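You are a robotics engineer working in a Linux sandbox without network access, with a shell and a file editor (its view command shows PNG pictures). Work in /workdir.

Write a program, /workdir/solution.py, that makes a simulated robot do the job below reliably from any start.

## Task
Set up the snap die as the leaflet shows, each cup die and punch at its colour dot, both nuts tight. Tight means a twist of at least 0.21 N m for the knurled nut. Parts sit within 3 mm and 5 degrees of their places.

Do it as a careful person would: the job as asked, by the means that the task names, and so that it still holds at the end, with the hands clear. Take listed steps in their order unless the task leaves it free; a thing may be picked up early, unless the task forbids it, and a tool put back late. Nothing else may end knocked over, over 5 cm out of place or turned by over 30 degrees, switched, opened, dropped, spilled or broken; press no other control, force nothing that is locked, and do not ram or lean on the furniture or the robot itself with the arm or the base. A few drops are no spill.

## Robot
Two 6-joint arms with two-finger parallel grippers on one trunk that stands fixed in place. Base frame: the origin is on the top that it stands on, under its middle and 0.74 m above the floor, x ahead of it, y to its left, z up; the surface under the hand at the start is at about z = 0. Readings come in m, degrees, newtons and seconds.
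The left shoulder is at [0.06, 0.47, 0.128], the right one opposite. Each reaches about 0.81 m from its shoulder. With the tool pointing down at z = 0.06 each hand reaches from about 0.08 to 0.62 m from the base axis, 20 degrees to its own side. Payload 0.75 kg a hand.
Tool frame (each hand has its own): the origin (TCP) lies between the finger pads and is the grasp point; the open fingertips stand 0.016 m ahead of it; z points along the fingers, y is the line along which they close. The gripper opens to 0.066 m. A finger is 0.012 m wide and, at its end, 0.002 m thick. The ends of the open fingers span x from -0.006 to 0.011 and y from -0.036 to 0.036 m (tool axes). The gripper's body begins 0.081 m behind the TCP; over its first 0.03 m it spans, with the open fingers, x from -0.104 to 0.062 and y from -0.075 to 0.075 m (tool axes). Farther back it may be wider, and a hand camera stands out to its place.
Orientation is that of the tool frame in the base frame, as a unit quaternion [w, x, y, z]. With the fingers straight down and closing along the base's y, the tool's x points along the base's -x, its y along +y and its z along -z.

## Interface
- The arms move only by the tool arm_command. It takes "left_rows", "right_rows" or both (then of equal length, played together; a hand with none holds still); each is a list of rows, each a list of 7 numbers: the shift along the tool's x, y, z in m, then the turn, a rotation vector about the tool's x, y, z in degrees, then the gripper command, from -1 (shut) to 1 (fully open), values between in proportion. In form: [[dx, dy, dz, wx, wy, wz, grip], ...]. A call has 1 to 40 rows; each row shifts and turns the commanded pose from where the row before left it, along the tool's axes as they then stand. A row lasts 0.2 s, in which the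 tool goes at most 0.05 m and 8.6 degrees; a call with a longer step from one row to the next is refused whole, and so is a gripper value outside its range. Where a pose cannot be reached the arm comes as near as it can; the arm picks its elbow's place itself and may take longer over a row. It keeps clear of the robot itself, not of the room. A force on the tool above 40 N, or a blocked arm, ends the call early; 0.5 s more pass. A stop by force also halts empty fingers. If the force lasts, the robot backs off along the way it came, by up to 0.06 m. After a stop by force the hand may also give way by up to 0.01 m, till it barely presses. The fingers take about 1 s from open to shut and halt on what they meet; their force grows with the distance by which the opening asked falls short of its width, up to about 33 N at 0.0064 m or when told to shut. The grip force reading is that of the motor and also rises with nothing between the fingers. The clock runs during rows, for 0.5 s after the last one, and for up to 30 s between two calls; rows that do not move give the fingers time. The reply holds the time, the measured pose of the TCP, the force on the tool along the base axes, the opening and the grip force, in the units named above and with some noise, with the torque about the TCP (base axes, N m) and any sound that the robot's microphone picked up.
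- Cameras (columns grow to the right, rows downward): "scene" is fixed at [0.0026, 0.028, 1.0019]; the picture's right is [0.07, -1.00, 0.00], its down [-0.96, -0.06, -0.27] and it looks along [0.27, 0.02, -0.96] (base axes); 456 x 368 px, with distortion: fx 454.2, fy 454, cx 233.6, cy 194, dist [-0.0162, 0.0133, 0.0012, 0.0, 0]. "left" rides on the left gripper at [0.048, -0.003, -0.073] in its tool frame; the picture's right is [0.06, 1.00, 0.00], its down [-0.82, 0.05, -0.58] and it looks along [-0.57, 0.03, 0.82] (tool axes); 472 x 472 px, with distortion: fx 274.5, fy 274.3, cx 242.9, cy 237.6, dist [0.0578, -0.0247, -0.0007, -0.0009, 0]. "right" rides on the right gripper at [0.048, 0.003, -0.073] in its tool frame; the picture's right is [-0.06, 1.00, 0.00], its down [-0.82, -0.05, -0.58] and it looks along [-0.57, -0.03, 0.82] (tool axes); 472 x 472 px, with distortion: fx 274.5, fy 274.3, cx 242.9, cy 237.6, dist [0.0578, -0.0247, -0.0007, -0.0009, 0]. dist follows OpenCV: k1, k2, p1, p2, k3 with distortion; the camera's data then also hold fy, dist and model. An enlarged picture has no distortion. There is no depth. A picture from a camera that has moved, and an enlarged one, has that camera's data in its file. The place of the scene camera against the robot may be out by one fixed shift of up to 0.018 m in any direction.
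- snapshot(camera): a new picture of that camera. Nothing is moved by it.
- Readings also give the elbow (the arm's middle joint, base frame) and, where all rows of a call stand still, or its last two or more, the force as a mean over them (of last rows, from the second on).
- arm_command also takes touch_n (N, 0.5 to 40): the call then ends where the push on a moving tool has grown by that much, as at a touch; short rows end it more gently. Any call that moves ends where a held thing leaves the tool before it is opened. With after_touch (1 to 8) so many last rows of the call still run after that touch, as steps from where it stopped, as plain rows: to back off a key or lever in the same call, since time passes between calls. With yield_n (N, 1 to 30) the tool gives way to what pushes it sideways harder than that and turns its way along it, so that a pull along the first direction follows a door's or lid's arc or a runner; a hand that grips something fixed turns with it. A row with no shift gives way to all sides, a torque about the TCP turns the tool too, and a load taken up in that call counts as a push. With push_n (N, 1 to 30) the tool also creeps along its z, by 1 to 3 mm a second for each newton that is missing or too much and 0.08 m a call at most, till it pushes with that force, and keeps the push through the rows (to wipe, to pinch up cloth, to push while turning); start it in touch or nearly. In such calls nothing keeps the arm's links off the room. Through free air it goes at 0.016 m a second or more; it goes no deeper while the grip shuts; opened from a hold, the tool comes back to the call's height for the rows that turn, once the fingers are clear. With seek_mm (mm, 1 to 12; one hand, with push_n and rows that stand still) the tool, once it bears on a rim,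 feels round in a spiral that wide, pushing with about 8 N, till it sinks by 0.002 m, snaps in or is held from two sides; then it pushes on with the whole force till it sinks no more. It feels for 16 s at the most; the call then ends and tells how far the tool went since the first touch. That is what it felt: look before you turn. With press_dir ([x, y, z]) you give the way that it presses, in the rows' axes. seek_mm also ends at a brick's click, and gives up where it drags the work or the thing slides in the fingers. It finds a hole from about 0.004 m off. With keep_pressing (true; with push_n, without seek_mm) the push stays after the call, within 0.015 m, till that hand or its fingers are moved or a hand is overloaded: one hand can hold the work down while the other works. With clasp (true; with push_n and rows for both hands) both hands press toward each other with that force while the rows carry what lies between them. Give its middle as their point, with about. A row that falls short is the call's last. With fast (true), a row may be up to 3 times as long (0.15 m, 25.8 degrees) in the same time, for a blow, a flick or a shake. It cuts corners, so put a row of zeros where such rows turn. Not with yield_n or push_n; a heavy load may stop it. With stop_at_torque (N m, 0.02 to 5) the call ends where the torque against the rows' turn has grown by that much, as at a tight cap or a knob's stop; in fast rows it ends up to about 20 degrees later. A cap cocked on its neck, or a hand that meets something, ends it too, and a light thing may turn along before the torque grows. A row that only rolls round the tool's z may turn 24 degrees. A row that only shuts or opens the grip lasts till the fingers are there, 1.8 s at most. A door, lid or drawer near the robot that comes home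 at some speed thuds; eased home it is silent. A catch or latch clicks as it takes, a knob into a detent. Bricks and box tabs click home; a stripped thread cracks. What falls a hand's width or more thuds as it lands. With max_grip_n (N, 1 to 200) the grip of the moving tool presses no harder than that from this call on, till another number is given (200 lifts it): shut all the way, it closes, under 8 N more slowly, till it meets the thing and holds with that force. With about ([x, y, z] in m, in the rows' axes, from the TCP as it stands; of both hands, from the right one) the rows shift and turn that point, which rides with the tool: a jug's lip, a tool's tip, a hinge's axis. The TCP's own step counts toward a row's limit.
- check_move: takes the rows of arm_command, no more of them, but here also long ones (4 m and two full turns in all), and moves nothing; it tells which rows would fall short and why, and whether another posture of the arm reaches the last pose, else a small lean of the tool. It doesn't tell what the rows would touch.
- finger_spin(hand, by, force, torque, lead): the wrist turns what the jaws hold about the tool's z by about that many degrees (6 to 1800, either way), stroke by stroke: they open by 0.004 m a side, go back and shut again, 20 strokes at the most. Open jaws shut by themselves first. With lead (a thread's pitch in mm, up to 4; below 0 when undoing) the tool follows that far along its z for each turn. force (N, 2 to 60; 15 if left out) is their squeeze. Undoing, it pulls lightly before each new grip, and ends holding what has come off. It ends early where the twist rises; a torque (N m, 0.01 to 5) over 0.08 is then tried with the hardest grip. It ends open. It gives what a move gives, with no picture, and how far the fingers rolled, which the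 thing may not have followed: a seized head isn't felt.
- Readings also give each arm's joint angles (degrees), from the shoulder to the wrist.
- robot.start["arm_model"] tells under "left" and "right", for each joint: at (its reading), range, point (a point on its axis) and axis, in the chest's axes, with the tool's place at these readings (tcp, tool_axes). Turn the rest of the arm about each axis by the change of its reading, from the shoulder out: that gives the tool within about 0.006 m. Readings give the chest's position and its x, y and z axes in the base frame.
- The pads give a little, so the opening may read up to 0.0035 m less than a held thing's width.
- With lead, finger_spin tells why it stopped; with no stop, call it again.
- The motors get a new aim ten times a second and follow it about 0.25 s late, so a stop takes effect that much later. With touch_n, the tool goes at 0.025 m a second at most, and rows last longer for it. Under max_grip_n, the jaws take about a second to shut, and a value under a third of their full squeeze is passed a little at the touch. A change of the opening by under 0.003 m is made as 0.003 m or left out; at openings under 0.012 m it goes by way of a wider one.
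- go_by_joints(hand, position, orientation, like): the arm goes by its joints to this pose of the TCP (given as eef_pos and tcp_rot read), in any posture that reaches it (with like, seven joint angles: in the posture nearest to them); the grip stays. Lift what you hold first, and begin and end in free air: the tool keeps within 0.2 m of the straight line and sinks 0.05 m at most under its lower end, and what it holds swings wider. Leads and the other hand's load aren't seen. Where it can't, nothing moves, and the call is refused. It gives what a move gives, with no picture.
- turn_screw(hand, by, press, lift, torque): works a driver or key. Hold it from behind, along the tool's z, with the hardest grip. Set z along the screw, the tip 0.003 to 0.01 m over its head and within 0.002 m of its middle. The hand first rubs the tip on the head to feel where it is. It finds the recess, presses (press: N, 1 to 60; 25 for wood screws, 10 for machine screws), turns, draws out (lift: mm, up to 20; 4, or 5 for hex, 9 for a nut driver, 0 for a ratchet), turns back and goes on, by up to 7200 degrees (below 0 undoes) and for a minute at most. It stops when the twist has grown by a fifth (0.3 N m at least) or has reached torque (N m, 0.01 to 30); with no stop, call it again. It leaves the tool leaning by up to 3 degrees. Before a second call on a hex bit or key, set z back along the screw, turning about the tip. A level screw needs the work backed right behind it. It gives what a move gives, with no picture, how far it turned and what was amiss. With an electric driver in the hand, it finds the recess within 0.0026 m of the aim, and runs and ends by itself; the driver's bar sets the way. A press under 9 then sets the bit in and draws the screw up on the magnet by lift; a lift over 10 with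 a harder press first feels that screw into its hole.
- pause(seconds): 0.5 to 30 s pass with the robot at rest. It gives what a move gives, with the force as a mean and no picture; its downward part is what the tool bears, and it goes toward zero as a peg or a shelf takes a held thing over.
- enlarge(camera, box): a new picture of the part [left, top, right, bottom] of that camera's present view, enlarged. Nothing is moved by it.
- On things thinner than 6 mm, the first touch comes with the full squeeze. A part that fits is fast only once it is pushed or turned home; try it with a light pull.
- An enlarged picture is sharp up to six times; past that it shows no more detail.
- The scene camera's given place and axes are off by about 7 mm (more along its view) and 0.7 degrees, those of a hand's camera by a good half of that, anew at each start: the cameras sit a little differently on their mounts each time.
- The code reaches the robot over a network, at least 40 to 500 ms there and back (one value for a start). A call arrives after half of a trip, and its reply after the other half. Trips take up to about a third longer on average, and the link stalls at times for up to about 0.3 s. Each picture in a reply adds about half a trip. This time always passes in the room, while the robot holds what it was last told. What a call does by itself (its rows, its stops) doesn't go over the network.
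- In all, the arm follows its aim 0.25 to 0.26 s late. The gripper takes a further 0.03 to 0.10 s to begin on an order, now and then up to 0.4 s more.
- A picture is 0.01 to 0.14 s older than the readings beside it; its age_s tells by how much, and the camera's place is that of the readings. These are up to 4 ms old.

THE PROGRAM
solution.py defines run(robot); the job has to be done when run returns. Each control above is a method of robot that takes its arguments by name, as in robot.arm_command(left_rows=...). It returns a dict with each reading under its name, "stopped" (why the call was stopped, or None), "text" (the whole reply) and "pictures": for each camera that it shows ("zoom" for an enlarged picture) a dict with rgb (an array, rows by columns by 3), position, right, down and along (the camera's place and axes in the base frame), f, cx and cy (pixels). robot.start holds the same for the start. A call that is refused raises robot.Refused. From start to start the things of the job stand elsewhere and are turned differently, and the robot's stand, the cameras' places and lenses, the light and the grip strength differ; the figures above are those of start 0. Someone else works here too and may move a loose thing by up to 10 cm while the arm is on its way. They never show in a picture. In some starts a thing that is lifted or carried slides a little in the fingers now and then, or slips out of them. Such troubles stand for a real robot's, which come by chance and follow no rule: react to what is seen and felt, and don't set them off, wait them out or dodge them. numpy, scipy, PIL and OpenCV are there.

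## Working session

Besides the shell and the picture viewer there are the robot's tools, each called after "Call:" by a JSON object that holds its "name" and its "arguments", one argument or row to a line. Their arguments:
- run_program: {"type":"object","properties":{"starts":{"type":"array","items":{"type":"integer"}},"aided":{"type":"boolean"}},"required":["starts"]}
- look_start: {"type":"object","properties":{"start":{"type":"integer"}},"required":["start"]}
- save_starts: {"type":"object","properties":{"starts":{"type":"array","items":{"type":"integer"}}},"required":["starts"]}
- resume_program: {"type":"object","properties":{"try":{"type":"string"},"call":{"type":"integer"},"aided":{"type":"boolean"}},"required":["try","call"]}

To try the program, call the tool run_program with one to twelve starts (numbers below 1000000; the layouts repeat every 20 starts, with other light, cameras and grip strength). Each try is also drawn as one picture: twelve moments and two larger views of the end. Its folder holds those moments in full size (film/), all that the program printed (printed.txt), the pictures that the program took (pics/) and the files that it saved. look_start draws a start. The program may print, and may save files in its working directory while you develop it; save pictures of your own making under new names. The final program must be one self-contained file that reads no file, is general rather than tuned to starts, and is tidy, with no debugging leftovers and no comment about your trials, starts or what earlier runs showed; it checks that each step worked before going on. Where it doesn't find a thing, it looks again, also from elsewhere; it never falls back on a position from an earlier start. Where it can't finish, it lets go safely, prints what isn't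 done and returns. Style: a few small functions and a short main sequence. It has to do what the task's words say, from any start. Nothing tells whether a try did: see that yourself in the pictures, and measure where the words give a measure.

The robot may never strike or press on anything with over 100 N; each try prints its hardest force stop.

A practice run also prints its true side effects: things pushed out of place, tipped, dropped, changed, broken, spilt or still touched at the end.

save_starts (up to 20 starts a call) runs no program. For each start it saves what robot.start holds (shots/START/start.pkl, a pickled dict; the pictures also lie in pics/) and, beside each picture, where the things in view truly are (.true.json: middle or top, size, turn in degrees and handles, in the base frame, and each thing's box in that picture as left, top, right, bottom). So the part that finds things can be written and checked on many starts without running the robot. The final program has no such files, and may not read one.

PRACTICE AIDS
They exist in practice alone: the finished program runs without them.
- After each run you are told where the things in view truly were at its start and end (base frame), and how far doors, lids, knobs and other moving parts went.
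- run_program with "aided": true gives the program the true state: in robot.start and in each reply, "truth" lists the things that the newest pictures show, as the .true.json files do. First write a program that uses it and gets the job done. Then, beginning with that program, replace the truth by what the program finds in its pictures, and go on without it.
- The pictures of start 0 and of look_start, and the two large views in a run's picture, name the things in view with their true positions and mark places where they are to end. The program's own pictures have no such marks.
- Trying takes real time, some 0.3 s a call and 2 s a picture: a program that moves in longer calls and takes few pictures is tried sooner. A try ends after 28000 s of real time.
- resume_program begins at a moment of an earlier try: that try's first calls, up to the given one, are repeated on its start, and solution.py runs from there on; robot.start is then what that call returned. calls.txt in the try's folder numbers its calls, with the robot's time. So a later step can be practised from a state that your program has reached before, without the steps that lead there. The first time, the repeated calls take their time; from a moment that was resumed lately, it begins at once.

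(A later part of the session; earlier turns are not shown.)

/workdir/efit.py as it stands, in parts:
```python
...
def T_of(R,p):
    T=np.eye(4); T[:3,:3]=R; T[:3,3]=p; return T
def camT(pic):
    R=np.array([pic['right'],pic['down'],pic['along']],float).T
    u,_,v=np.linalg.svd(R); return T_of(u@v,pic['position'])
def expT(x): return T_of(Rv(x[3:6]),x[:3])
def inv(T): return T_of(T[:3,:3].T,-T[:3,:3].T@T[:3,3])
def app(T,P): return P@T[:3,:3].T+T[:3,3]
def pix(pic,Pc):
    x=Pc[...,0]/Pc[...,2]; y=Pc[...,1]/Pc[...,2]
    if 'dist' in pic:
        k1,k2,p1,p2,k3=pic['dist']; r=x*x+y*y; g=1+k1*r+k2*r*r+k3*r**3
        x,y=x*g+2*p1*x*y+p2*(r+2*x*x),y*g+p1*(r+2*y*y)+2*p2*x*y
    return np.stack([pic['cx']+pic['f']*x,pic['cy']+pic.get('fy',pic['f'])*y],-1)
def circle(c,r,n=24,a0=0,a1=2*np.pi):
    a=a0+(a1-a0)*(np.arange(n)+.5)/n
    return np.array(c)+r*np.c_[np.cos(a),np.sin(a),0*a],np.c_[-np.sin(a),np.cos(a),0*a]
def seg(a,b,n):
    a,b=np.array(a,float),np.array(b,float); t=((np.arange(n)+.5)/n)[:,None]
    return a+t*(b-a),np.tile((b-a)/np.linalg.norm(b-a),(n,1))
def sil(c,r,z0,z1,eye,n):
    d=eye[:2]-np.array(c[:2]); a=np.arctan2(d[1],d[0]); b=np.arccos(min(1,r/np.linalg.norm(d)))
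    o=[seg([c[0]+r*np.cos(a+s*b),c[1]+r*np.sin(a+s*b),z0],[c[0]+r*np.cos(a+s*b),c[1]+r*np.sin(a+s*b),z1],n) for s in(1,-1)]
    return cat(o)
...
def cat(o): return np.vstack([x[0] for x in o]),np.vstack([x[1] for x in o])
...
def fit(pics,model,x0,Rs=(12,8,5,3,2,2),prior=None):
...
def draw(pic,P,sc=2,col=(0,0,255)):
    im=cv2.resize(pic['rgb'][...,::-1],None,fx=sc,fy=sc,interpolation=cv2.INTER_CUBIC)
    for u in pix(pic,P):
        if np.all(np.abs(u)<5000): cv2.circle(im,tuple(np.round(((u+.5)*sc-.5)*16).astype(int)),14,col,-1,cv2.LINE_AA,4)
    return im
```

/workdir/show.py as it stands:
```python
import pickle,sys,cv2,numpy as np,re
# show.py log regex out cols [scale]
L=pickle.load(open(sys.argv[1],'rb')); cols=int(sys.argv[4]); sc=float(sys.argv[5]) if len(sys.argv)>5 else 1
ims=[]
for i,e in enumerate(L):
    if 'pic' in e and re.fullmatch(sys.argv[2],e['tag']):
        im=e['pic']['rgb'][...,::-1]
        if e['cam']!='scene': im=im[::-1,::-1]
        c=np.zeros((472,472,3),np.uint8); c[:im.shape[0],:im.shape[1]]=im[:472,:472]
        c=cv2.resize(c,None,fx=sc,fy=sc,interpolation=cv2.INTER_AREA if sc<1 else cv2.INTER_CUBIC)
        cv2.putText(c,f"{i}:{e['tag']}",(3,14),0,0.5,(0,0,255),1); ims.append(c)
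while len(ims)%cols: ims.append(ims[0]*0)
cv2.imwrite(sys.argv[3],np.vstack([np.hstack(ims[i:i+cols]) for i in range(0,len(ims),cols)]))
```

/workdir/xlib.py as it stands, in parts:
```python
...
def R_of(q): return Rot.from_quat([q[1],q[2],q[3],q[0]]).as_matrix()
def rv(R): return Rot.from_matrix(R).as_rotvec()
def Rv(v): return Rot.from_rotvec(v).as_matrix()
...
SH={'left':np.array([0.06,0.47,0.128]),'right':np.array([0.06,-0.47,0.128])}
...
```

Call:
{"name": "run_program", "arguments": {
  "starts": [5,0,2,3],
  "aided": true
}}

```text
start 5: the program ran to its end; ended at 112 s after 76 calls; force stops 0; side effects: none; picture: runs/007_start5/film.png
truly, at the start (base frame, m): cup die middle [0.28, 0.26, 0.022], turned 145.0 degrees; snap punch middle [0.419, -0.396, 0.034], turned 169.0 degrees; cup die middle [0.215, 0.129, 0.022], turned 96.0 degrees; snap punch middle [0.317, -0.242, 0.034], turned -40.0 degrees; cup die middle [0.281, 0.313, 0.022], turned -147.0 degrees; snap punch middle [0.456, -0.293, 0.034], turned -8.0 degrees; die spring middle [0.46, 0.302, 0.032], turned -9.0 degrees; die spring middle [0.357, 0.189, 0.032], turned -104.0 degrees; edge guide middle [0.155, -0.137, 0.007], turned -89.0 degrees; punch plate middle [0.453, -0.117, 0.024], turned -79.0 degrees; knurled nut middle [0.247, -0.225, 0.016], turned -74.0 degrees; knurled nut middle [0.266, -0.325, 0.016], turned -157.0 degrees; die bolster middle [0.315, -0.045, 0.057], turned -90.0 degrees; snap die kit board middle [0.345, -0.045, 0.025], turned -90.0 degrees; snap die leaflet middle [0.612, -0.045, 0.133], turned -90.0 degrees
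truly, at the end (base frame, m): cup die middle [0.28, 0.26, 0.022], turned 145.0 degrees; snap punch middle [0.419, -0.396, 0.034], turned 169.0 degrees; cup die middle [0.215, 0.129, 0.022], turned 96.0 degrees; cup die middle [0.281, 0.313, 0.022], turned -147.0 degrees; snap punch middle [0.456, -0.293, 0.034], turned -8.0 degrees; die spring middle [0.46, 0.302, 0.032], turned -9.0 degrees; die spring middle [0.357, 0.189, 0.032], turned -104.0 degrees; edge guide middle [0.155, -0.137, 0.007], turned -89.0 degrees; punch plate middle [0.453, -0.117, 0.024], turned -79.0 degrees; knurled nut middle [0.266, -0.325, 0.016], turned -157.0 degrees; die bolster middle [0.315, -0.045, 0.057], turned -90.0 degrees; snap die kit board middle [0.345, -0.045, 0.025], turned -90.0 degrees; snap die leaflet middle [0.612, -0.045, 0.133], turned -90.0 degrees; orange t-shirt middle [0.351, -0.568, 0.038], its own corners (two of the hem, then the upper outer ends) [[0.359, -0.648, 0.006], [0.347, -0.577, 0.005], [0.449, -0.519, 0.005], [0.275, -0.623, 0.005]], the middle of its top edge [0.375, -0.481, 0.012], 20% lying open; pressing basket middle [0.36, -0.572, 0.05], turned 0.0 degrees
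truly, parts that move: tagging gun trigger slides from 0 (shut) to 14 (open) mm: -0 at the start, -0 to -0 on the way, -0 at the end
[66.   14.45 82.9   6.7  85.16 67.24] [66.0, 14.6, 0.0, 82.8, 6.7, 85.2, 67.1]
[-82.3   28.27  64.32  20.24  80.74 -85.24] [82.3, 28.3, 0.0, 64.4, -20.2, 80.6, 85.2]
real 154.2331235408783
  >> left hand out of reach, approached as far as the arm can: row 19 (row 19: joint 6 at its end (1 is at the shoulder); short by 0.001 m and 7.0 degrees)
  >> left hand out of reach, approached as far as the arm can: row 1 (row 1: joint 6 at its end (1 is at the shoulder); short by 0.001 m and 6.0 degrees)

start 0: the program ran to its end; ended at 97 s after 51 calls; force stops 0; side effects: none; picture: runs/007_start0/film.png
truly, at the start (base frame, m): cup die middle [0.196, 0.284, 0.022], turned 152.0 degrees; snap punch middle [0.438, -0.299, 0.034], turned -167.0 degrees; cup die middle [0.192, 0.234, 0.022], turned -62.0 degrees; snap punch middle [0.464, -0.149, 0.034], turned 179.0 degrees; cup die middle [0.219, 0.358, 0.022], turned 162.0 degrees; snap punch middle [0.33, -0.186, 0.034], turned 68.0 degrees; die spring middle [0.273, 0.184, 0.032], turned 10.0 degrees; die spring middle [0.359, 0.191, 0.032], turned -164.0 degrees; edge guide middle [0.165, -0.066, 0.013], turned -61.0 degrees; punch plate middle [0.417, 0.151, 0.023], turned 82.0 degrees; knurled nut middle [0.285, -0.125, 0.016], turned -90.0 degrees; knurled nut middle [0.251, -0.219, 0.016], turned -54.0 degrees; die bolster middle [0.315, 0.055, 0.057], turned -90.0 degrees; snap die kit board middle [0.345, 0.055, 0.025], turned -90.0 degrees; snap die leaflet middle [0.612, 0.055, 0.133], turned -90.0 degrees
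truly, at the end (base frame, m): cup die middle [0.196, 0.284, 0.022], turned 152.0 degrees; snap punch middle [0.438, -0.299, 0.034], turned -167.0 degrees; cup die middle [0.192, 0.234, 0.022], turned -62.0 degrees; snap punch middle [0.464, -0.149, 0.034], turned 179.0 degrees; cup die middle [0.219, 0.358, 0.022], turned 162.0 degrees; snap punch middle [0.33, -0.186, 0.034], turned 68.0 degrees; die spring middle [0.273, 0.184, 0.032], turned 10.0 degrees; die spring middle [0.359, 0.191, 0.032], turned -164.0 degrees; edge guide middle [0.165, -0.066, 0.013], turned -61.0 degrees; punch plate middle [0.417, 0.151, 0.023], turned 82.0 degrees; knurled nut middle [0.285, -0.125, 0.016], turned -90.0 degrees; knurled nut middle [0.251, -0.219, 0.016], turned -54.0 degrees; orange t-shirt middle [0.351, -0.468, 0.038], its own corners (two of the hem, then the upper outer ends) [[0.359, -0.548, 0.006], [0.347, -0.477, 0.005], [0.449, -0.419, 0.005], [0.275, -0.523, 0.005]], the middle of its top edge [0.375, -0.381, 0.012], 20% lying open; pressing basket middle [0.36, -0.472, 0.05], turned 0.0 degrees; die bolster middle [0.315, 0.055, 0.057], turned -90.0 degrees; snap die kit board middle [0.345, 0.055, 0.025], turned -90.0 degrees
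None [77.6, 52.8, 0.0, 17.5, -16.4, 104.3, 82.3]
[-64.46  14.5   83.1    0.59  87.71 -32.18] [64.4, 14.6, 0.0, 83.0, -0.5, 87.7, 32.1]
real 177.8512101173401

start 2: the program ran to its end; ended at 102 s after 51 calls; force stops 0; side effects: none; picture: runs/007_start2/film.png
truly, at the start (base frame, m): cup die middle [0.198, 0.194, 0.022], turned -7.0 degrees; snap punch middle [0.303, -0.357, 0.034], turned -45.0 degrees; cup die middle [0.244, 0.155, 0.022], turned -93.0 degrees; snap punch middle [0.415, -0.182, 0.034], turned 154.0 degrees; cup die middle [0.169, 0.245, 0.013], turned 119.0 degrees; snap punch middle [0.362, -0.246, 0.035], turned -23.0 degrees; die spring middle [0.354, 0.374, 0.032], turned -58.0 degrees; die spring middle [0.332, 0.205, 0.032], turned 102.0 degrees; edge guide middle [0.125, 0.05, 0.007], turned 110.0 degrees; punch plate middle [0.474, 0.088, 0.022], turned -97.0 degrees; knurled nut middle [0.226, -0.142, 0.016], turned 43.0 degrees; knurled nut middle [0.188, -0.222, 0.016], turned -98.0 degrees; die bolster middle [0.315, 0.005, 0.057], turned -90.0 degrees; snap die kit board middle [0.345, 0.005, 0.025], turned -90.0 degrees; snap die leaflet middle [0.62, 0.075, 0.133], turned -90.0 degrees
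truly, at the end (base frame, m): cup die middle [0.198, 0.194, 0.022], turned -7.0 degrees; snap punch middle [0.303, -0.357, 0.034], turned -45.0 degrees; cup die middle [0.244, 0.155, 0.022], turned -93.0 degrees; snap punch middle [0.415, -0.182, 0.034], turned 154.0 degrees; cup die middle [0.169, 0.245, 0.013], turned 119.0 degrees; snap punch middle [0.362, -0.246, 0.035], turned -23.0 degrees; die spring middle [0.354, 0.374, 0.032], turned -58.0 degrees; die spring middle [0.332, 0.205, 0.032], turned 102.0 degrees; edge guide middle [0.125, 0.05, 0.007], turned 110.0 degrees; punch plate middle [0.474, 0.088, 0.022], turned -97.0 degrees; knurled nut middle [0.226, -0.142, 0.016], turned 43.0 degrees; knurled nut middle [0.188, -0.222, 0.016], turned -98.0 degrees; orange t-shirt middle [0.351, -0.518, 0.038], its own corners (two of the hem, then the upper outer ends) [[0.359, -0.598, 0.006], [0.347, -0.527, 0.005], [0.449, -0.469, 0.005], [0.275, -0.573, 0.005]], the middle of its top edge [0.375, -0.431, 0.012], 20% lying open; pressing basket middle [0.36, -0.522, 0.05], turned 0.0 degrees
truly, parts that move: tagging gun trigger slides from 0 (shut) to 14 (open) mm: -0 at the start, -0 to -0 on the way, -0 at the end
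[ 50.36  18.41  75.46  20.8   76.03 -82.82] [50.4, 18.6, 0.0, 75.3, 20.7, 76.0, -82.8]
[-54.09  23.13  70.97  -3.87  82.62  52.33] [54.1, 23.3, 0.0, 70.8, 3.8, 82.7, -52.3]
real 190.63287663459778

start 3: the program ran to its end; ended at 88 s after 51 calls; force stops 0; side effects: none; picture: runs/007_start3/film.png
truly, at the start (base frame, m): cup die middle [0.206, 0.211, 0.022], turned 34.0 degrees; snap punch middle [0.389, -0.411, 0.034], turned -62.0 degrees; cup die middle [0.258, 0.099, 0.022], turned -124.0 degrees; snap punch middle [0.381, -0.207, 0.034], turned -113.0 degrees; cup die middle [0.227, 0.263, 0.022], turned -138.0 degrees; snap punch middle [0.422, -0.283, 0.034], turned 95.0 degrees; die spring middle [0.452, 0.327, 0.032], turned -19.0 degrees; die spring middle [0.315, 0.24, 0.032], turned 9.0 degrees; edge guide middle [0.197, 0.015, 0.016], turned 176.0 degrees; punch plate middle [0.456, 0.045, 0.023], turned 78.0 degrees; die bolster middle [0.315, -0.045, 0.057], turned -90.0 degrees; snap die kit board middle [0.345, -0.045, 0.025], turned -90.0 degrees; snap die leaflet middle [0.617, -0.071, 0.133], turned -91.0 degrees
truly, at the end (base frame, m): cup die middle [0.206, 0.211, 0.022], turned 34.0 degrees; snap punch middle [0.389, -0.411, 0.034], turned -62.0 degrees; cup die middle [0.258, 0.099, 0.022], turned -124.0 degrees; snap punch middle [0.381, -0.207, 0.034], turned -113.0 degrees; cup die middle [0.227, 0.263, 0.022], turned -138.0 degrees; snap punch middle [0.422, -0.283, 0.034], turned 95.0 degrees; die spring middle [0.452, 0.327, 0.032], turned -19.0 degrees; die spring middle [0.315, 0.24, 0.032], turned 9.0 degrees; edge guide middle [0.197, 0.015, 0.016], turned 176.0 degrees; punch plate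 middle [0.456, 0.045, 0.023], turned 78.0 degrees; knurled nut middle [0.217, -0.22, 0.016], turned 26.0 degrees; knurled nut middle [0.232, -0.335, 0.016], turned 50.0 degrees; orange t-shirt middle [0.351, -0.568, 0.038], its own corners (two of the hem, then the upper outer ends) [[0.359, -0.648, 0.006], [0.347, -0.577, 0.005], [0.449, -0.519, 0.005], [0.275, -0.623, 0.005]], the middle of its top edge [0.375, -0.481, 0.012], 20% lying open; pressing basket middle [0.36, -0.572, 0.05], turned 0.0 degrees; die bolster middle [0.315, -0.045, 0.057], turned -90.0 degrees; snap die kit board middle [0.345, -0.045, 0.025], turned -90.0 degrees
truly, parts that move: tagging gun trigger slides from 0 (shut) to 14 (open) mm: -0 at the start, -0 to -0 on the way, -0 at the end
[65.77 14.29 82.91  6.8  85.63 67.03] [65.7, 14.4, 0.0, 82.9, 6.9, 85.6, 67.0]
[-82.5   28.19  64.79  20.74  80.33 -85.28] [82.5, 28.3, 0.0, 64.7, -20.7, 80.3, 85.3]
real 165.7009789943695
```

```bash
cd /workdir; ls runs; for d in runs/00[6-9]*; do cat $d/printed.txt; tail -1 $d/calls.txt; done
```

```text
002_start1
003_start5
004_start5
005_start5
007_start0
007_start2
007_start3
007_start5
None [77.6, 52.8, 0.0, 17.5, -16.4, 104.3, 82.3]
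[-64.46  14.5   83.1    0.59  87.71 -32.18] [64.4, 14.6, 0.0, 83.0, -0.5, 87.7, 32.1]
real 177.8512101173401
51 97.0 s arm_command
[ 50.36  18.41  75.46  20.8   76.03 -82.82] [50.4, 18.6, 0.0, 75.3, 20.7, 76.0, -82.8]
[-54.09  23.13  70.97  -3.87  82.62  52.33] [54.1, 23.3, 0.0, 70.8, 3.8, 82.7, -52.3]
real 190.63287663459778
51 102.0 s arm_command
[65.77 14.29 82.91  6.8  85.63 67.03] [65.7, 14.4, 0.0, 82.9, 6.9, 85.6, 67.0]
[-82.5   28.19  64.79  20.74  80.33 -85.28] [82.5, 28.3, 0.0, 64.7, -20.7, 80.3, 85.3]
real 165.7009789943695
51 87.4 s arm_command
[66.   14.45 82.9   6.7  85.16 67.24] [66.0, 14.6, 0.0, 82.8, 6.7, 85.2, 67.1]
[-82.3   28.27  64.32  20.24  80.74 -85.24] [82.3, 28.3, 0.0, 64.4, -20.2, 80.6, 85.2]
real 154.2331235408783
  >> left hand out of reach, approached as far as the arm can: row 19 (row 19: joint 6 at its end (1 is at the shoulder); short by 0.001 m and 7.0 degrees)
  >> left hand out of reach, approached as far as the arm can: row 1 (row 1: joint 6 at its end (1 is at the shoulder); short by 0.001 m and 6.0 degrees)
76 111.5 s snapshot
```

```bash
cd /workdir; python3 - <<'E'
import pickle,numpy as np,cv2
L=pickle.load(open('runs/007_start5/log.pkl','rb'))
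g=[e for e in L if e['tag'] in('grip','own')]
print([(e['tag'],e['read']['left_grip_width']) for e in g])
ims=[e['pic']['rgb'][::-1,::-1,::-1] for e in g]
ims=[(255*(i/255.)**0.6).astype(np.uint8) for i in ims]
sel=[ims[0],ims[2],ims[4],ims[6],ims[1],ims[5],ims[7],ims[8]]
cv2.imwrite('v/a.png',np.vstack([np.hstack(sel[:4]),np.hstack(sel[4:])]))
E
```

```text
[('grip', 0.066), ('own', 0.066), ('grip', 0.066), ('own', 0.066), ('grip', 0.0195), ('own', 0.0195), ('grip', 0.0195), ('own', 0.0195), ('own', 0.0)]
```

View /workdir/v/a.png

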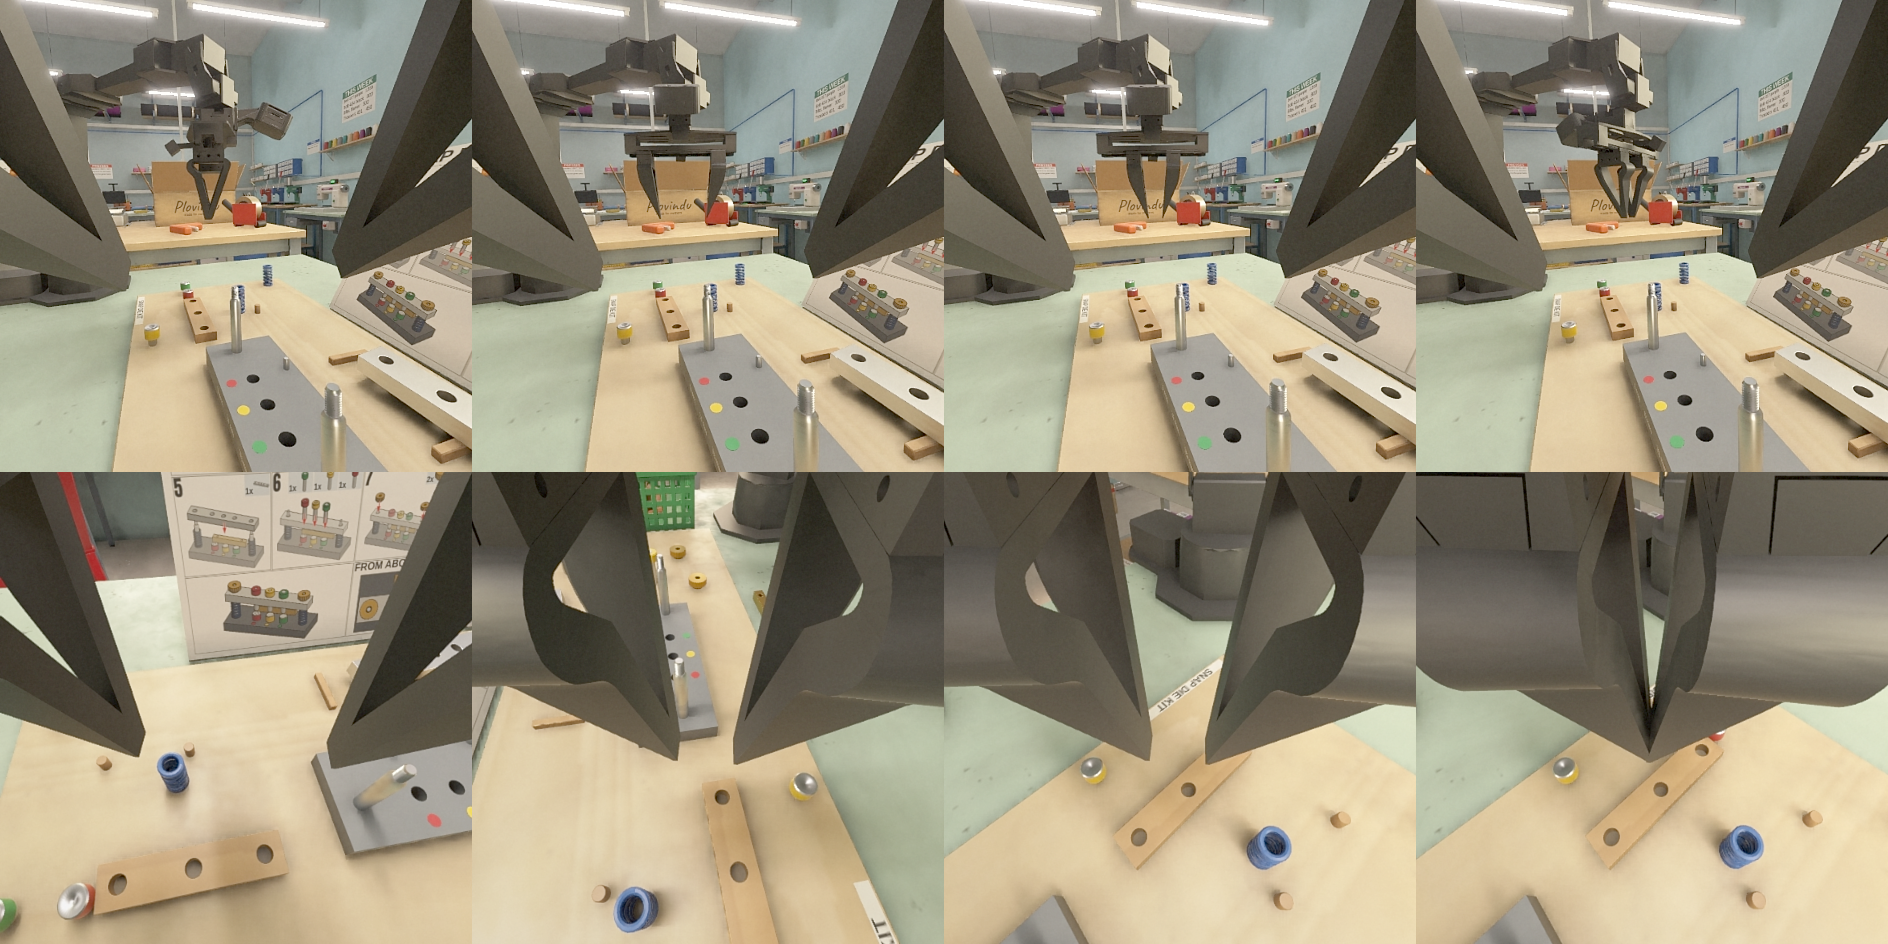

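```bash
cd /workdir; python3 - <<'E'
import pickle,numpy as np,cv2
from efit import *
from xlib import R_of
L=pickle.load(open('runs/007_start5/log.pkl','rb'))
g=[e for e in L if e['tag']=='gripz']
out=[]
for e,ax,tip in((g[0],0,None),(g[1],1,None)):
    p=e['pic']; sc=2
    im=cv2.resize((255*(p['rgb'][...,::-1]/255.)**0.7).astype(np.uint8),None,fx=sc,fy=sc,interpolation=cv2.INTER_CUBIC)
    T=inv(camT(p))@T_of(R_of(e['read']['left_tcp_rot']),e['read']['left_eef_pos'])
    print(T.round(3))
    im=im[::-1,::-1].copy()
    for a in range(-100,101,20):
        for z in range(-140,21,20):
            P=np.zeros(3); P[ax]=a/1000; P[2]=z/1000; u=(471-pix(p,app(T,P[None]))[0])*sc
            cv2.circle(im,tuple(u.astype(int)),5 if a==0 and z==0 else 2,(0,0,255),-1)
    out.append(im[:650])
cv2.imwrite('v/a.png',np.hstack(out))
E
```

```text
[[ 0.998  0.045 -0.049  0.036]
 [-0.053  0.093 -0.994  0.016]
 [-0.04   0.995  0.095  0.409]
 [ 0.     0.     0.     1.   ]]
[[ 0.039 -0.998 -0.047  0.036]
 [ 0.086  0.05  -0.995  0.016]
 [ 0.995  0.035  0.088  0.409]
 [ 0.     0.     0.     1.   ]]
```

View /workdir/v/a.png

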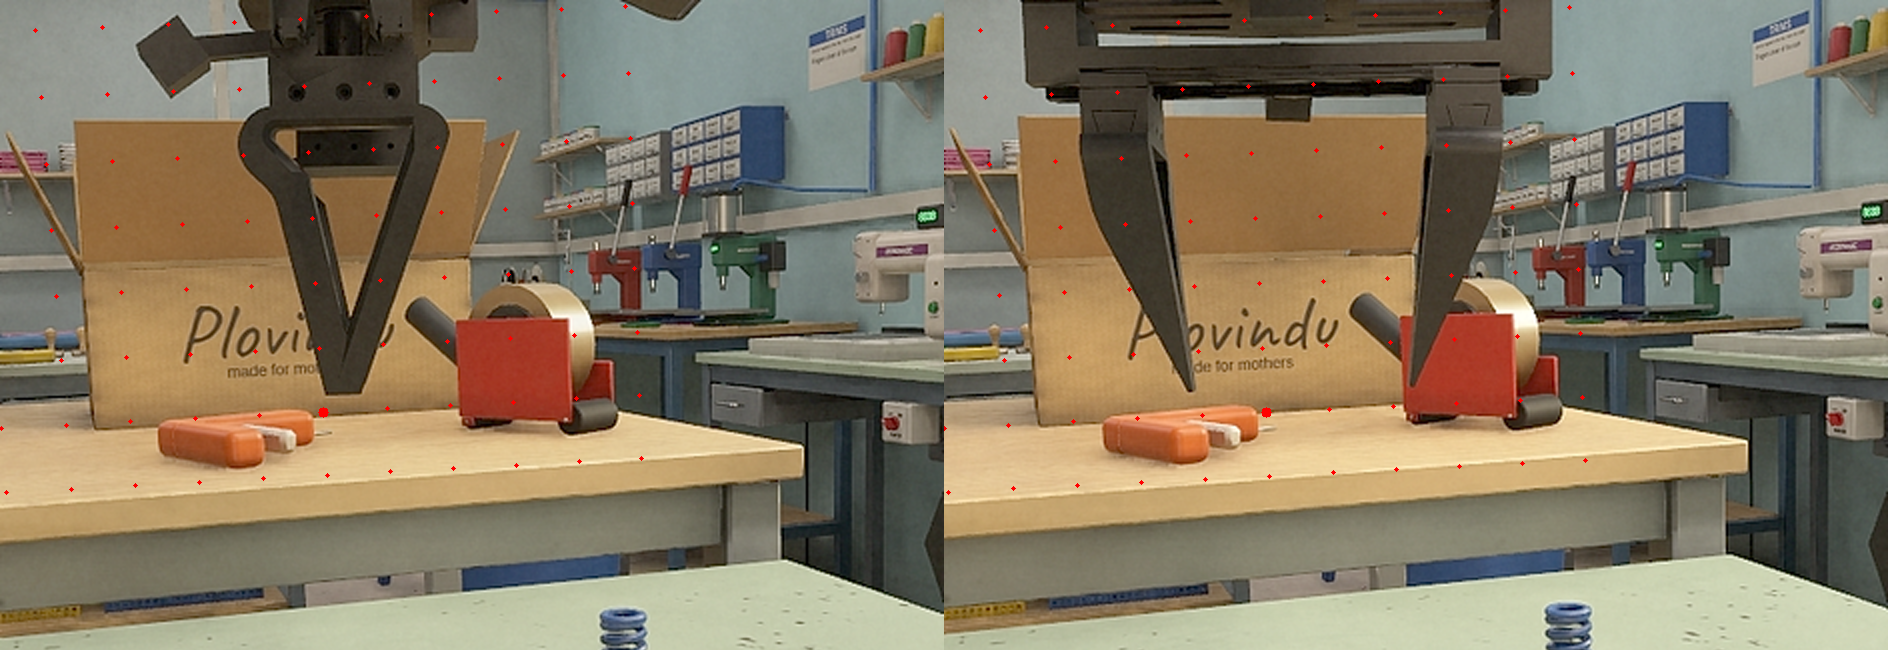

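```bash
cd /workdir
cat > g3.py <<'E'
from efit import *
import pickle,sys
np.set_printoptions(precision=2,suppress=True,linewidth=170)
def bol(eye):
    o=[]; c=np.array([[.04,.105,0],[.04,-.105,0],[-.04,-.105,0],[-.04,.105,0]])
    for i in range(4):
        a,b=c[i],c[(i+1)%4]; n=int(np.linalg.norm(a-b)/.005)
        o.append(seg(a,b,n))
    for k in(-1,0,1): o+=[circle([-.008,k*.034,0],.0063,16),circle([-.029,k*.034,0],.005,16)]
    for k in(-1,1): o+=[sil([-.008,k*.085],.006,0.01,.055,eye,12)]
    return cat(o)
def find(p,B):
    C=camT(p); gx,gy=np.meshgrid(np.arange(.2,.43,.001),np.arange(-.2,.2,.001),indexing='ij')
    P=np.stack([gx,gy,0*gx+.045],-1); u=pix(p,app(inv(C),P)).astype(np.float32)
    L=np.log(cv2.remap(p['rgb'],u[...,0],u[...,1],cv2.INTER_LINEAR,borderMode=cv2.BORDER_REPLICATE).astype(np.float32)+15)
    k=np.zeros((21,21),np.float32); yy,xx=np.mgrid[-10:11,-10:11]; r=np.hypot(xx,yy)
    ins=(r<3.5)/np.sum(r<3.5); cen=cv2.filter2D(L,-1,ins); d=[]
    for a in np.arange(8)*np.pi/4:
        d.append(cen-np.roll(cv2.GaussianBlur(L,(0,0),1),(int(round(9*np.cos(a))),int(round(9*np.sin(a)))),(0,1)))
    d=np.array(d); m=lambda w:np.clip((d@np.array(w,np.float32)).min(0),0,.5)
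    hole=m([-.33,-.33,-.33]); dots=np.max([m([1,-1,0]),m([-1,1,0]),m([0,1,-1])],0)
    H,D=[cv2.dilate(cv2.GaussianBlur(a,(0,0),1.5),np.ones((3,3))) for a in(hole,dots)]
    pts=np.array([[x,k*34] for x in(-8,-29) for k in(-1,0,1)],float); best=(0,)
    for yaw in np.radians(np.arange(-12,13,3)):
      for sx in(.9,1,1.1):
        for sy in(.88,.94,1,1.06,1.12):
            o=np.round((pts*[sx,sy])@[[np.cos(yaw),np.sin(yaw)],[-np.sin(yaw),np.cos(yaw)]]).astype(int)
            s=sum(np.roll(H if i<3 else D,tuple(-o[i]),(0,1)) for i in range(6)); i=np.unravel_index(s.argmax(),s.shape)
            if s[i]>best[0]: best=(s[i],o+i)
    uv=u[np.clip(best[1][:,0],0,229),np.clip(best[1][:,1],0,399)]; P3=np.c_[pts/1000,np.zeros(6)]
    T0=inv(C)@T_of(np.eye(3),[*(P[best[1][1,0],best[1][1,1],:2]+[.008,0]),.045])
    s=least_squares(lambda x:np.r_[(pix(p,app(T0@expT(x),P3))-uv).ravel(),x[:3]/.02,x[3:]/.06],np.zeros(6),loss='soft_l1')
    return T0@expT(s.x),best[0]
if __name__=='__main__':
  out={}
  for st in(5,0,2,3):
    L=pickle.load(open(f'runs/007_start{st}/log.pkl','rb')); B=L[0]['B']; W=T_of(np.eye(3),B); out[st]=[]; ims=[]
    for e in L:
        if e['tag']!='cal': continue
        p=e['pic']; T0,sc=find(p,B); best=None
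        for tr in range(5):
            T1=T0@expT(np.r_[0,0,0,[[0,0],[.05,0],[-.05,0],[0,.05],[0,-.05]][tr],0])
            P,t=bol(inv(T1)[:3,3])
            for Rs in((8,5,3),(2,2)):
                m=lambda x,k:(app(T1@expT(x),P),t@(T1@expT(x))[:3,:3].T)
                x,s=fit([p],m,np.zeros(6),Rs=Rs); T1=T1@expT(x); P,t=bol(inv(T1)[:3,3])
            n=np.sum(abs(s.fun)<.5)
            if best is None or n>best[0]: best=(n,T1,s)
        n,T1,s=best; J=s.jac; Cv=np.linalg.inv(J.T@J)*.3**2
        Tt=W@inv(T1); C=camT(p)
        print(st,e['cam'],'%.2f'%sc,n,len(s.fun),(Tt[:3,3]-C[:3,3])*1000,np.degrees(rv(Tt[:3,:3]@C[:3,:3].T)),np.degrees(np.sqrt(np.diag(Cv))[3:]))
        out[st].append(dict(h=e['cam'],C=C,T=T1,read=e['read'],J=J,n=n,B=B))
        ims.append(draw(p,app(T1,P),1)[::-1,::-1][::2,::2] if 0 else cv2.resize(draw(p,app(T1,P),1),(300,300),interpolation=cv2.INTER_AREA))
    cv2.imwrite(f'v/cal{st}.png',np.vstack([np.hstack(ims[i:i+6]) for i in range(0,24,6)]))
  pickle.dump(out,open('cal.pkl','wb'))
E
time python3 g3.py > g3.txt; head -48 g3.txt
```

```text
5 right 2.42 177 209 [  3.68  -0.97 -16.43] [-2.74 -2.14  0.22] [0.09 0.11 0.07]
5 right 2.68 241 260 [  8.59   3.48 -11.04] [-2.17 -1.78 -0.06] [0.08 0.09 0.06]
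5 right 2.52 216 227 [  4.88   2.56 -14.51] [-2.56 -1.95 -0.13] [0.06 0.1  0.04]
5 right 1.94 191 229 [ -3.24   3.96 -10.4 ] [-3.02  0.67  0.77] [0.09 0.11 0.04]
5 right 2.63 238 249 [  6.4    3.93 -11.4 ] [-2.25 -1.85 -0.49] [0.07 0.11 0.03]
5 right 2.63 231 255 [  8.67   1.53 -12.56] [-1.52 -2.87 -0.83] [0.07 0.08 0.07]
5 right 2.55 192 218 [  4.21   1.33 -15.9 ] [-2.53 -2.3  -0.08] [0.08 0.08 0.07]
5 right 2.72 192 221 [  8.78   2.58 -13.55] [-2.02 -2.21 -0.06] [0.11 0.11 0.08]
5 right 2.55 208 223 [  6.19   0.97 -15.05] [-2.34 -2.38  0.03] [0.07 0.09 0.06]
5 right 2.48 238 254 [  9.78   3.3  -10.78] [-1.51 -2.53 -0.61] [0.06 0.08 0.04]
5 right 2.33 178 184 [  5.23   3.85 -13.35] [-2.65 -1.52 -0.45] [0.06 0.06 0.03]
5 right 2.44 206 230 [  0.64   2.23 -11.82] [-2.87 -1.05 -0.37] [0.09 0.09 0.03]
5 left 2.52 159 215 [-0.62  3.9  -2.85] [0.13 1.6  1.45] [0.11 0.08 0.11]
5 left 1.75 167 251 [ -4.09  -6.5  -19.42] [-3.4   2.03  2.73] [0.1  0.18 0.05]
5 left 2.81 218 257 [-0.51  2.57 -1.29] [-1.16  1.08  1.74] [0.07 0.07 0.02]
5 left 2.82 179 201 [ 0.16  2.79 -0.8 ] [-1.17  1.3   1.8 ] [0.08 0.12 0.04]
5 left 2.64 168 225 [-1.07  3.13 -1.86] [0.17 1.26 1.28] [0.09 0.12 0.09]
5 left 2.66 231 258 [-1.23  2.15 -0.2 ] [-1.1   0.96  2.14] [0.06 0.07 0.03]
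5 left 2.81 200 238 [-1.03  2.77 -1.11] [-0.96  1.02  1.8 ] [0.07 0.07 0.02]
5 left 2.79 221 250 [-0.25  2.89 -1.47] [-0.43  1.03  1.5 ] [0.04 0.08 0.03]
5 left 2.54 153 204 [-0.58  3.93 -1.85] [-0.06  1.28  1.25] [0.1  0.09 0.07]
5 left 2.80 212 241 [-1.3   2.93 -2.21] [-0.71  0.95  1.78] [0.05 0.09 0.03]
5 left 2.80 209 252 [-0.84  3.5  -1.72] [-0.54  0.82  1.25] [0.09 0.12 0.03]
5 left 1.88 198 239 [-1.53  2.46 -0.24] [-1.29  0.96  2.17] [0.06 0.08 0.03]
0 right 2.37 148 231 [-9.39  5.73 -5.17] [2.06 0.66 1.07] [0.07 0.1  0.06]
0 right 2.40 180 259 [-9.6   1.83 -4.74] [ 2.99 -0.39 -1.15] [0.09 0.12 0.05]
0 right 2.12 152 228 [-8.86  5.7  -0.82] [ 2.65  0.63 -0.42] [0.12 0.11 0.08]
0 right 2.76 198 259 [-7.53 -0.62 -5.75] [ 3.21  0.3  -0.72] [0.08 0.08 0.03]
0 right 2.78 195 260 [-4.21 -1.52 -6.12] [3.13 0.8  0.08] [0.1  0.08 0.03]
0 right 2.61 184 258 [-11.54   1.58  -6.55] [2.98 0.6  0.13] [0.11 0.13 0.07]
0 right 2.81 163 229 [-0.42 -0.91 -5.23] [ 3.15  0.78 -0.92] [0.1  0.17 0.04]
0 right 2.54 195 257 [-5.44 -0.76 -4.09] [ 2.98  0.31 -1.07] [0.07 0.08 0.03]
0 right 2.40 152 232 [-11.35   2.43  -3.37] [2.63 1.07 0.42] [0.13 0.12 0.13]
0 right 2.65 171 225 [-8.45  1.07 -4.29] [ 3.12  0.31 -0.5 ] [0.08 0.09 0.04]
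0 right 2.67 197 259 [-8.16 -0.06 -5.97] [ 3.12  0.56 -0.28] [0.09 0.11 0.03]
0 right 2.18 168 247 [-10.23   3.71  -4.25] [2.75 0.5  0.39] [0.08 0.12 0.05]
0 left 2.60 157 236 [ 6.11  1.13 -0.96] [-1.77  2.89  1.61] [0.08 0.11 0.05]
0 left 2.79 152 237 [-0.81 -0.24 -3.04] [-2.7   2.3   1.28] [0.09 0.11 0.05]
0 left 2.72 133 224 [ 6.51  3.89 -1.05] [-1.11  2.97  2.03] [0.08 0.09 0.07]
0 left 2.34 154 239 [-1.66 -5.63 -2.45] [-3.04  1.73  1.94] [0.11 0.13 0.05]
0 left 2.68 179 254 [ 6.13  0.81 -0.85] [-1.93  2.86  1.31] [0.06 0.09 0.03]
0 left 2.65 114 205 [ 5.27  0.13 -0.37] [-1.8   3.14  1.78] [0.12 0.12 0.09]
0 left 2.75 180 258 [ 2.33 -0.7  -3.6 ] [-2.06  2.43  1.72] [0.06 0.12 0.03]
0 left 2.80 145 237 [-1.71  3.03 -8.81] [-3.78  2.89  1.81] [0.11 0.18 0.04]
0 left 2.27 182 255 [7.59 3.08 0.67] [-1.69  3.2   0.97] [0.1  0.13 0.06]
0 left 2.52 165 256 [ 0.46 -3.83 -4.33] [-3.01  1.69  1.6 ] [0.09 0.13 0.05]
0 left 2.73 151 241 [ 4.62  0.59 -1.97] [-1.24  2.8   2.09] [0.05 0.09 0.04]
0 left 2.16 173 254 [-0.63 -3.72 -2.77] [-3.34  1.85  1.88] [0.08 0.12 0.04]
real	0m24.471s
user	0m24.004s
sys	0m0.315s
```

```bash
cd /workdir; cat > g4.py <<'E'
from efit import *
from xlib import R_of,SH
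import pickle
np.set_printoptions(precision=2,suppress=True,linewidth=170)
D=pickle.load(open('cal.pkl','rb'))
def axes(h,q):
    s=-1 if h=='left' else 1
    q=np.radians([q[0]*s,q[1],q[3],q[4]*s,q[5],q[6]*s]); p=SH[h].copy(); R=np.eye(3); A=[];P=[]
    for a,ax,l in zip(q,([0,0,1],[0,1,0],[0,1,0],[0,0,1],[0,1,0],[0,0,1]),([0,0,0],[.06,0,.3],[0,0,.2],[0,0,.1],[0,0,.1],[0,0,.1])):
        A.append(R@ax); P.append(p); R=R@Rv(np.array(ax)*a); p=p+R@l
    return np.array(A),np.array(P),p,R
def torque(A,P,tcp):
    ms=[(.8,(P[1]+P[2])/2,1),(.6,(P[2]+P[3])/2,2),(.4,(P[3]+P[4])/2,3),(.3,(P[4]+P[5])/2,4),(.7,P[5],5)]
    return np.array([sum(np.cross(c-P[j],[0,0,-9.81*m])@A[j] for m,c,k in ms if k>=j) for j in range(6)])
def model(e,x):
    h=e['h']; A,P,tcp,R=axes(h,e['read'][h+'_joint angles']); dq=x[:6]+x[6:12]*torque(A,P,tcp); T=np.eye(4)
    for j in range(6):
        Rj=Rv(A[j]*dq[j]); T=T@T_of(Rj,P[j]-Rj@P[j])
    return T@e['C']@expT(x[12:18])
e=D[5][0]; A,P,tcp,R=axes('right',e['read']['right_joint angles']); print(tcp,e['read']['right_eef_pos'],torque(A,P,tcp))
for name,sig in (('off+mount',np.r_[[.05]*6,[1e-7]*6,[.004]*3,[.007]*3]),('off+flex+mount',np.r_[[.05]*6,1e-7,.01,.01,.05,.05,1e-7,[.004]*3,[.007]*3])):
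  print(name)
  for st,L in D.items():
    for h in('right','left'):
        E=[e for e in L if e['h']==h]
        def errs(x):
            o=[]
            for e in E:
                Tt=T_of(np.eye(3),e['B']+[0,0,x[18]])@inv(e['T']); M=model(e,x); c=inv(M)@Tt
                d=inv(e['T'])@inv(M)@T_of(np.eye(3),e['B']+[0,0,x[18]]); d=inv(d)
                d=inv(T_of(np.eye(3),e['B']+[0,0,x[18]]))@M@e['T']
                o.append(np.r_[d[:3,3]*1000,np.degrees(rv(d[:3,:3]))])
            return np.array(o)
        sg=np.r_[sig,1e-5]
        s=least_squares(lambda z:np.r_[(errs(z*sg)/[.4,.4,.4,.15,.15,.1]).ravel(),z],np.zeros(19),loss='soft_l1',f_scale=2); x=s.x*sg
        r=errs(x); print(st,h[0],'off',np.degrees(x[:6]),'flex',np.degrees(x[7:11]),'mnt',x[12:15]*1000,np.degrees(x[15:18]),'med',np.median(abs(r),0))
        if st==0 and 'flex' in name and h=='right': print(r)
E
python3 g4.py
```

```text
[ 0.21 -0.07  0.17] [0.2104, -0.0751, 0.1667] [ 0.    7.59  4.44 -0.1  -0.04  0.  ]
off+mount
5 r off [ 0.66  0.51 -0.22 -2.82  1.2   1.13] flex [-0.  0.  0.  0.] mnt [ 1.26 -3.21 11.95] [-0.09 -0.09 -0.07] med [0.24 0.26 0.36 0.03 0.1  0.06]
5 l off [ 0.54 -0.61  1.27 -1.83 -0.69 -0.74] flex [ 0. -0.  0. -0.] mnt [ 1.69 -0.43  0.14] [-0.28  0.64  0.32] med [0.1  0.38 0.77 0.13 0.09 0.03]
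0 r off [ 0.02 -0.33  0.89  2.02 -2.45  0.17] flex [ 0. -0.  0. -0.] mnt [ 1.87 -6.34 -2.63] [-0.6  -0.04 -0.07] med [0.26 0.9  0.62 0.14 0.15 0.06]
0 l off [ 1.37 -0.51  0.47 -3.47 -0.17  0.19] flex [ 0. -0.  0. -0.] mnt [1.56 1.38 5.71] [-0.28  0.05 -0.  ] med [0.31 0.23 0.12 0.09 0.18 0.06]
2 r off [ 1.22  0.31 -0.33 -2.6  -0.81  0.89] flex [ 0. -0.  0. -0.] mnt [1.65 1.78 9.5 ] [-0.1   0.28  0.22] med [0.21 0.26 0.66 0.11 0.14 0.07]
2 l off [-0.37  0.07  0.39  0.43 -1.38  1.33] flex [-0. -0.  0. -0.] mnt [ 1.76 -6.11 -2.71] [-0.54  0.24  0.18] med [0.25 0.16 0.46 0.11 0.16 0.05]
3 r off [-0.29 -0.21  0.22  0.78 -0.2   0.95] flex [-0.  0.  0. -0.] mnt [ 1.32 -2.08  3.04] [-0.06  0.08  0.07] med [0.15 0.16 0.18 0.09 0.07 0.05]
3 l off [ 1.58 -1.11  0.73 -4.73  0.03  0.73] flex [ 0. -0.  0. -0.] mnt [2.73 2.35 1.2 ] [-0.28 -0.24 -0.16] med [0.32 0.48 1.   0.27 0.18 0.11]
off+flex+mount
5 r off [ 0.66  0.77 -0.91 -2.79  1.32  1.09] flex [-0.03  0.12  0.26  0.28] mnt [ 1.09 -3.71 12.25] [-0.19 -0.1  -0.06] med [0.2  0.17 0.14 0.04 0.09 0.05]
5 l off [ 0.5  -1.34  2.3  -1.75 -0.73 -0.82] flex [ 0.08 -0.21 -0.02 -0.03] mnt [ 1.86 -0.17 -0.02] [-0.25  0.57  0.29] med [0.13 0.34 0.51 0.12 0.11 0.04]
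0 r off [ 0.02 -1.31  2.34  2.01 -2.43  0.18] flex [ 0.07 -0.28  0.89  0.44] mnt [ 1.93 -7.17 -0.4 ] [-0.55 -0.04 -0.07] med [0.14 0.49 0.23 0.19 0.12 0.06]
[[ 0.11  1.97  0.04 -0.13  0.28  0.07]
 [-0.17 -0.62 -0.04  0.32  0.28  0.2 ]
 [-0.11  0.19  0.36 -0.4  -0.01  0.07]
 [-0.17 -0.5   0.15 -0.02  0.21  0.05]
 [ 0.61  0.97  0.14  0.16 -0.09  0.06]
 [ 0.83 -1.32  0.9   0.01  0.25 -0.12]
 [-0.08  0.44 -1.32 -0.24 -0.13  0.01]
 [-0.06 -0.02 -0.89  0.23  0.02  0.13]
 [ 1.17 -0.3  -0.25 -0.23  0.08 -0.4 ]
 [-0.49  0.77 -0.07 -0.03  0.12 -0.01]
 [ 0.1  -0.16  0.65  0.06  0.06  0.02]
 [-0.06  0.48  0.2  -0.22  0.16  0.03]]
0 l off [ 1.41 -0.66 -1.61 -3.49 -0.28  0.22] flex [ 0.02  0.5  -0.2  -0.96] mnt [1.46 2.03 5.39] [-0.23  0.03 -0.  ] med [0.3  0.24 0.18 0.06 0.16 0.05]
2 r off [ 1.2   0.15  1.56 -2.57 -0.85  0.86] flex [ 0.01 -0.41  0.27  0.52] mnt [1.77 1.54 9.93] [-0.11  0.26  0.2 ] med [0.26 0.42 0.6  0.12 0.16 0.05]
2 l off [-0.39  0.17 -0.75  0.45 -1.39  1.31] flex [-0.01  0.26  0.19 -0.45] mnt [ 1.84 -5.91 -2.79] [-0.55  0.23  0.18] med [0.13 0.27 0.45 0.12 0.14 0.04]
3 r off [-0.3  -0.18 -2.11  0.78 -0.16  0.95] flex [-0.    0.52  0.08 -0.95] mnt [ 1.34 -1.91  2.94] [-0.04  0.06  0.05] med [0.14 0.18 0.13 0.13 0.06 0.06]
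3 l off [ 1.64 -1.56  3.2  -4.72  0.45  0.74] flex [ 0.03 -0.58  2.35  0.36] mnt [2.25 0.8  3.43] [-0.52 -0.32 -0.22] med [0.4  0.66 0.62 0.24 0.2  0.15]
```

```bash
cd /workdir; cat > g5.py <<'E'
from efit import *
from xlib import R_of
import pickle
np.set_printoptions(precision=2,suppress=True,linewidth=170)
pics=[];M=[];ws=[]
for st in(5,0,2,3):
    L=pickle.load(open(f'runs/007_start{st}/log.pkl','rb'))
    for h in('right','left'):
        E=[e for e in L if e['tag']=='cal' and e['cam']==h]
        p=dict(E[0]['pic']); p['rgb']=np.percentile([e['pic']['rgb'] for e in E],75,axis=0).astype(np.uint8); pics.append(p)
        m=[inv(T_of(R_of(e['read'][h+'_tcp_rot']),e['read'][h+'_eef_pos']))@camT(e['pic']) for e in E]
        M.append(T_of(Rot.from_matrix([a[:3,:3] for a in m]).mean().as_matrix(),np.mean([a[:3,3] for a in m],0)))
        if st==5: print(M[-1][:3,3]*1000,M[-1][:3,:3].round(4).tolist())
F0=np.array([5.,0,2,18,22,17,2.,0])
def fing(F,w=.033):
    F=F/1000; o=[]
    for s in(1,-1):
        a=np.array([F[0],s*(w+F[1]),.016]); b=np.array([-F[0],s*(w+F[7]),.016]); c=a+[0,s*F[2],0]
        o+=[seg(a,b,8),seg(c,c+np.array([F[3],s*F[4],-.06])*.45,16),seg(b,b+np.array([-F[5],s*F[6],-.06])*.6,16)]
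    return cat(o)
def tips(p):
    g=cv2.GaussianBlur(p['rgb'].max(2),(0,0),1)<95; n,lab=cv2.connectedComponents(g.astype(np.uint8)); o=[]
    for s,seed in((1,(2,2)),(-1,(2,-3))):
        half=g.copy(); half[:,slice(236,None) if s>0 else slice(0,236)]=0; half[:140]=0; half[260:]=0
        y,x=np.nonzero(half); i=np.argmax(s*x-y*.6); o.append([x[i],y[i]])
    return np.array(o,float)
X=[]
for p,m in zip(pics,M):
    u=tips(p); P=np.array([[.005,-.033,.016],[.005,.033,.016]])
    s=least_squares(lambda x:(pix(p,app(inv(m@expT(np.r_[x,0,0,0])),P))-u).ravel(),np.zeros(3)); X.append(np.r_[s.x,0,0,0]); print(u.ravel(),s.x*1000)
def model(x,k):
    T=inv(M[k]@expT(x[8+6*k:14+6*k])); P,t=fing(x[:8]); return app(T,P),t@T[:3,:3].T
x,s=fit(pics,model,np.r_[F0,np.ravel(X)],Rs=(14,10,6,4,3,2),prior=lambda x:np.r_[(x[:8]-F0)*[.3,30,.3,.1,.1,.1,.3,30],(x[8:].reshape(-1,6)[:,3:]/.002).ravel()])
print(x[:8],np.median(abs(s.fun))); print(x[8:].reshape(-1,6)*[1000,1000,1000,57,57,57])
ims=[draw(pics[k],model(x,k)[0],2)[260:660] for k in(0,2,4,5)]
cv2.imwrite('v/a.png',np.vstack([np.hstack(ims[:2]),np.hstack(ims[2:])]))
E
python3 g5.py
```

```text
[ 47.06   2.96 -74.05] [[-0.0597, -0.8163, -0.5746], [0.9982, -0.0488, -0.0343], [-0.0001, -0.5756, 0.8177]]
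[ 46.8   -3.45 -72.74] [[0.0593, -0.8164, -0.5745], [0.9982, 0.0481, 0.0347], [-0.0007, -0.5755, 0.8178]]
[130. 194. 346. 182.] [ 1.44 -2.25 13.38]
[139. 176. 333. 188.] [2.77 2.09 2.57]
[146. 202. 334. 190.] [ 1.06 -2.06  1.48]
[137. 169. 341. 181.] [1.12 4.67 8.49]
[131. 178. 344. 166.] [ 1.94  3.77 12.57]
[141. 194. 328. 206.] [ 3.62 -2.49  0.42]
[139. 193. 337. 182.] [ 1.44 -0.05  6.35]
[143. 165. 335. 178.] [0.49 7.04 3.  ]
[ 4.8   0.    2.43 12.59 23.84 20.4   5.21 -0.  ] 0.06992886085668722
[[ 1.52 -1.8  12.8   0.   -0.03  0.17]
 [ 1.29  2.71  1.51  0.    0.68  0.08]
 [ 1.19 -1.39  0.88 -0.   -0.    0.18]
 [ 0.99  5.4   8.14 -0.01  0.02  0.11]
 [ 1.96  4.3  12.02 -0.    0.03 -0.  ]
 [ 3.41 -1.73 -0.03 -0.    0.03 -0.04]
 [ 1.51  0.61  5.54  0.02 -0.    0.11]
 [-0.03  7.4   2.2  -0.37  0.28 -0.32]]
```

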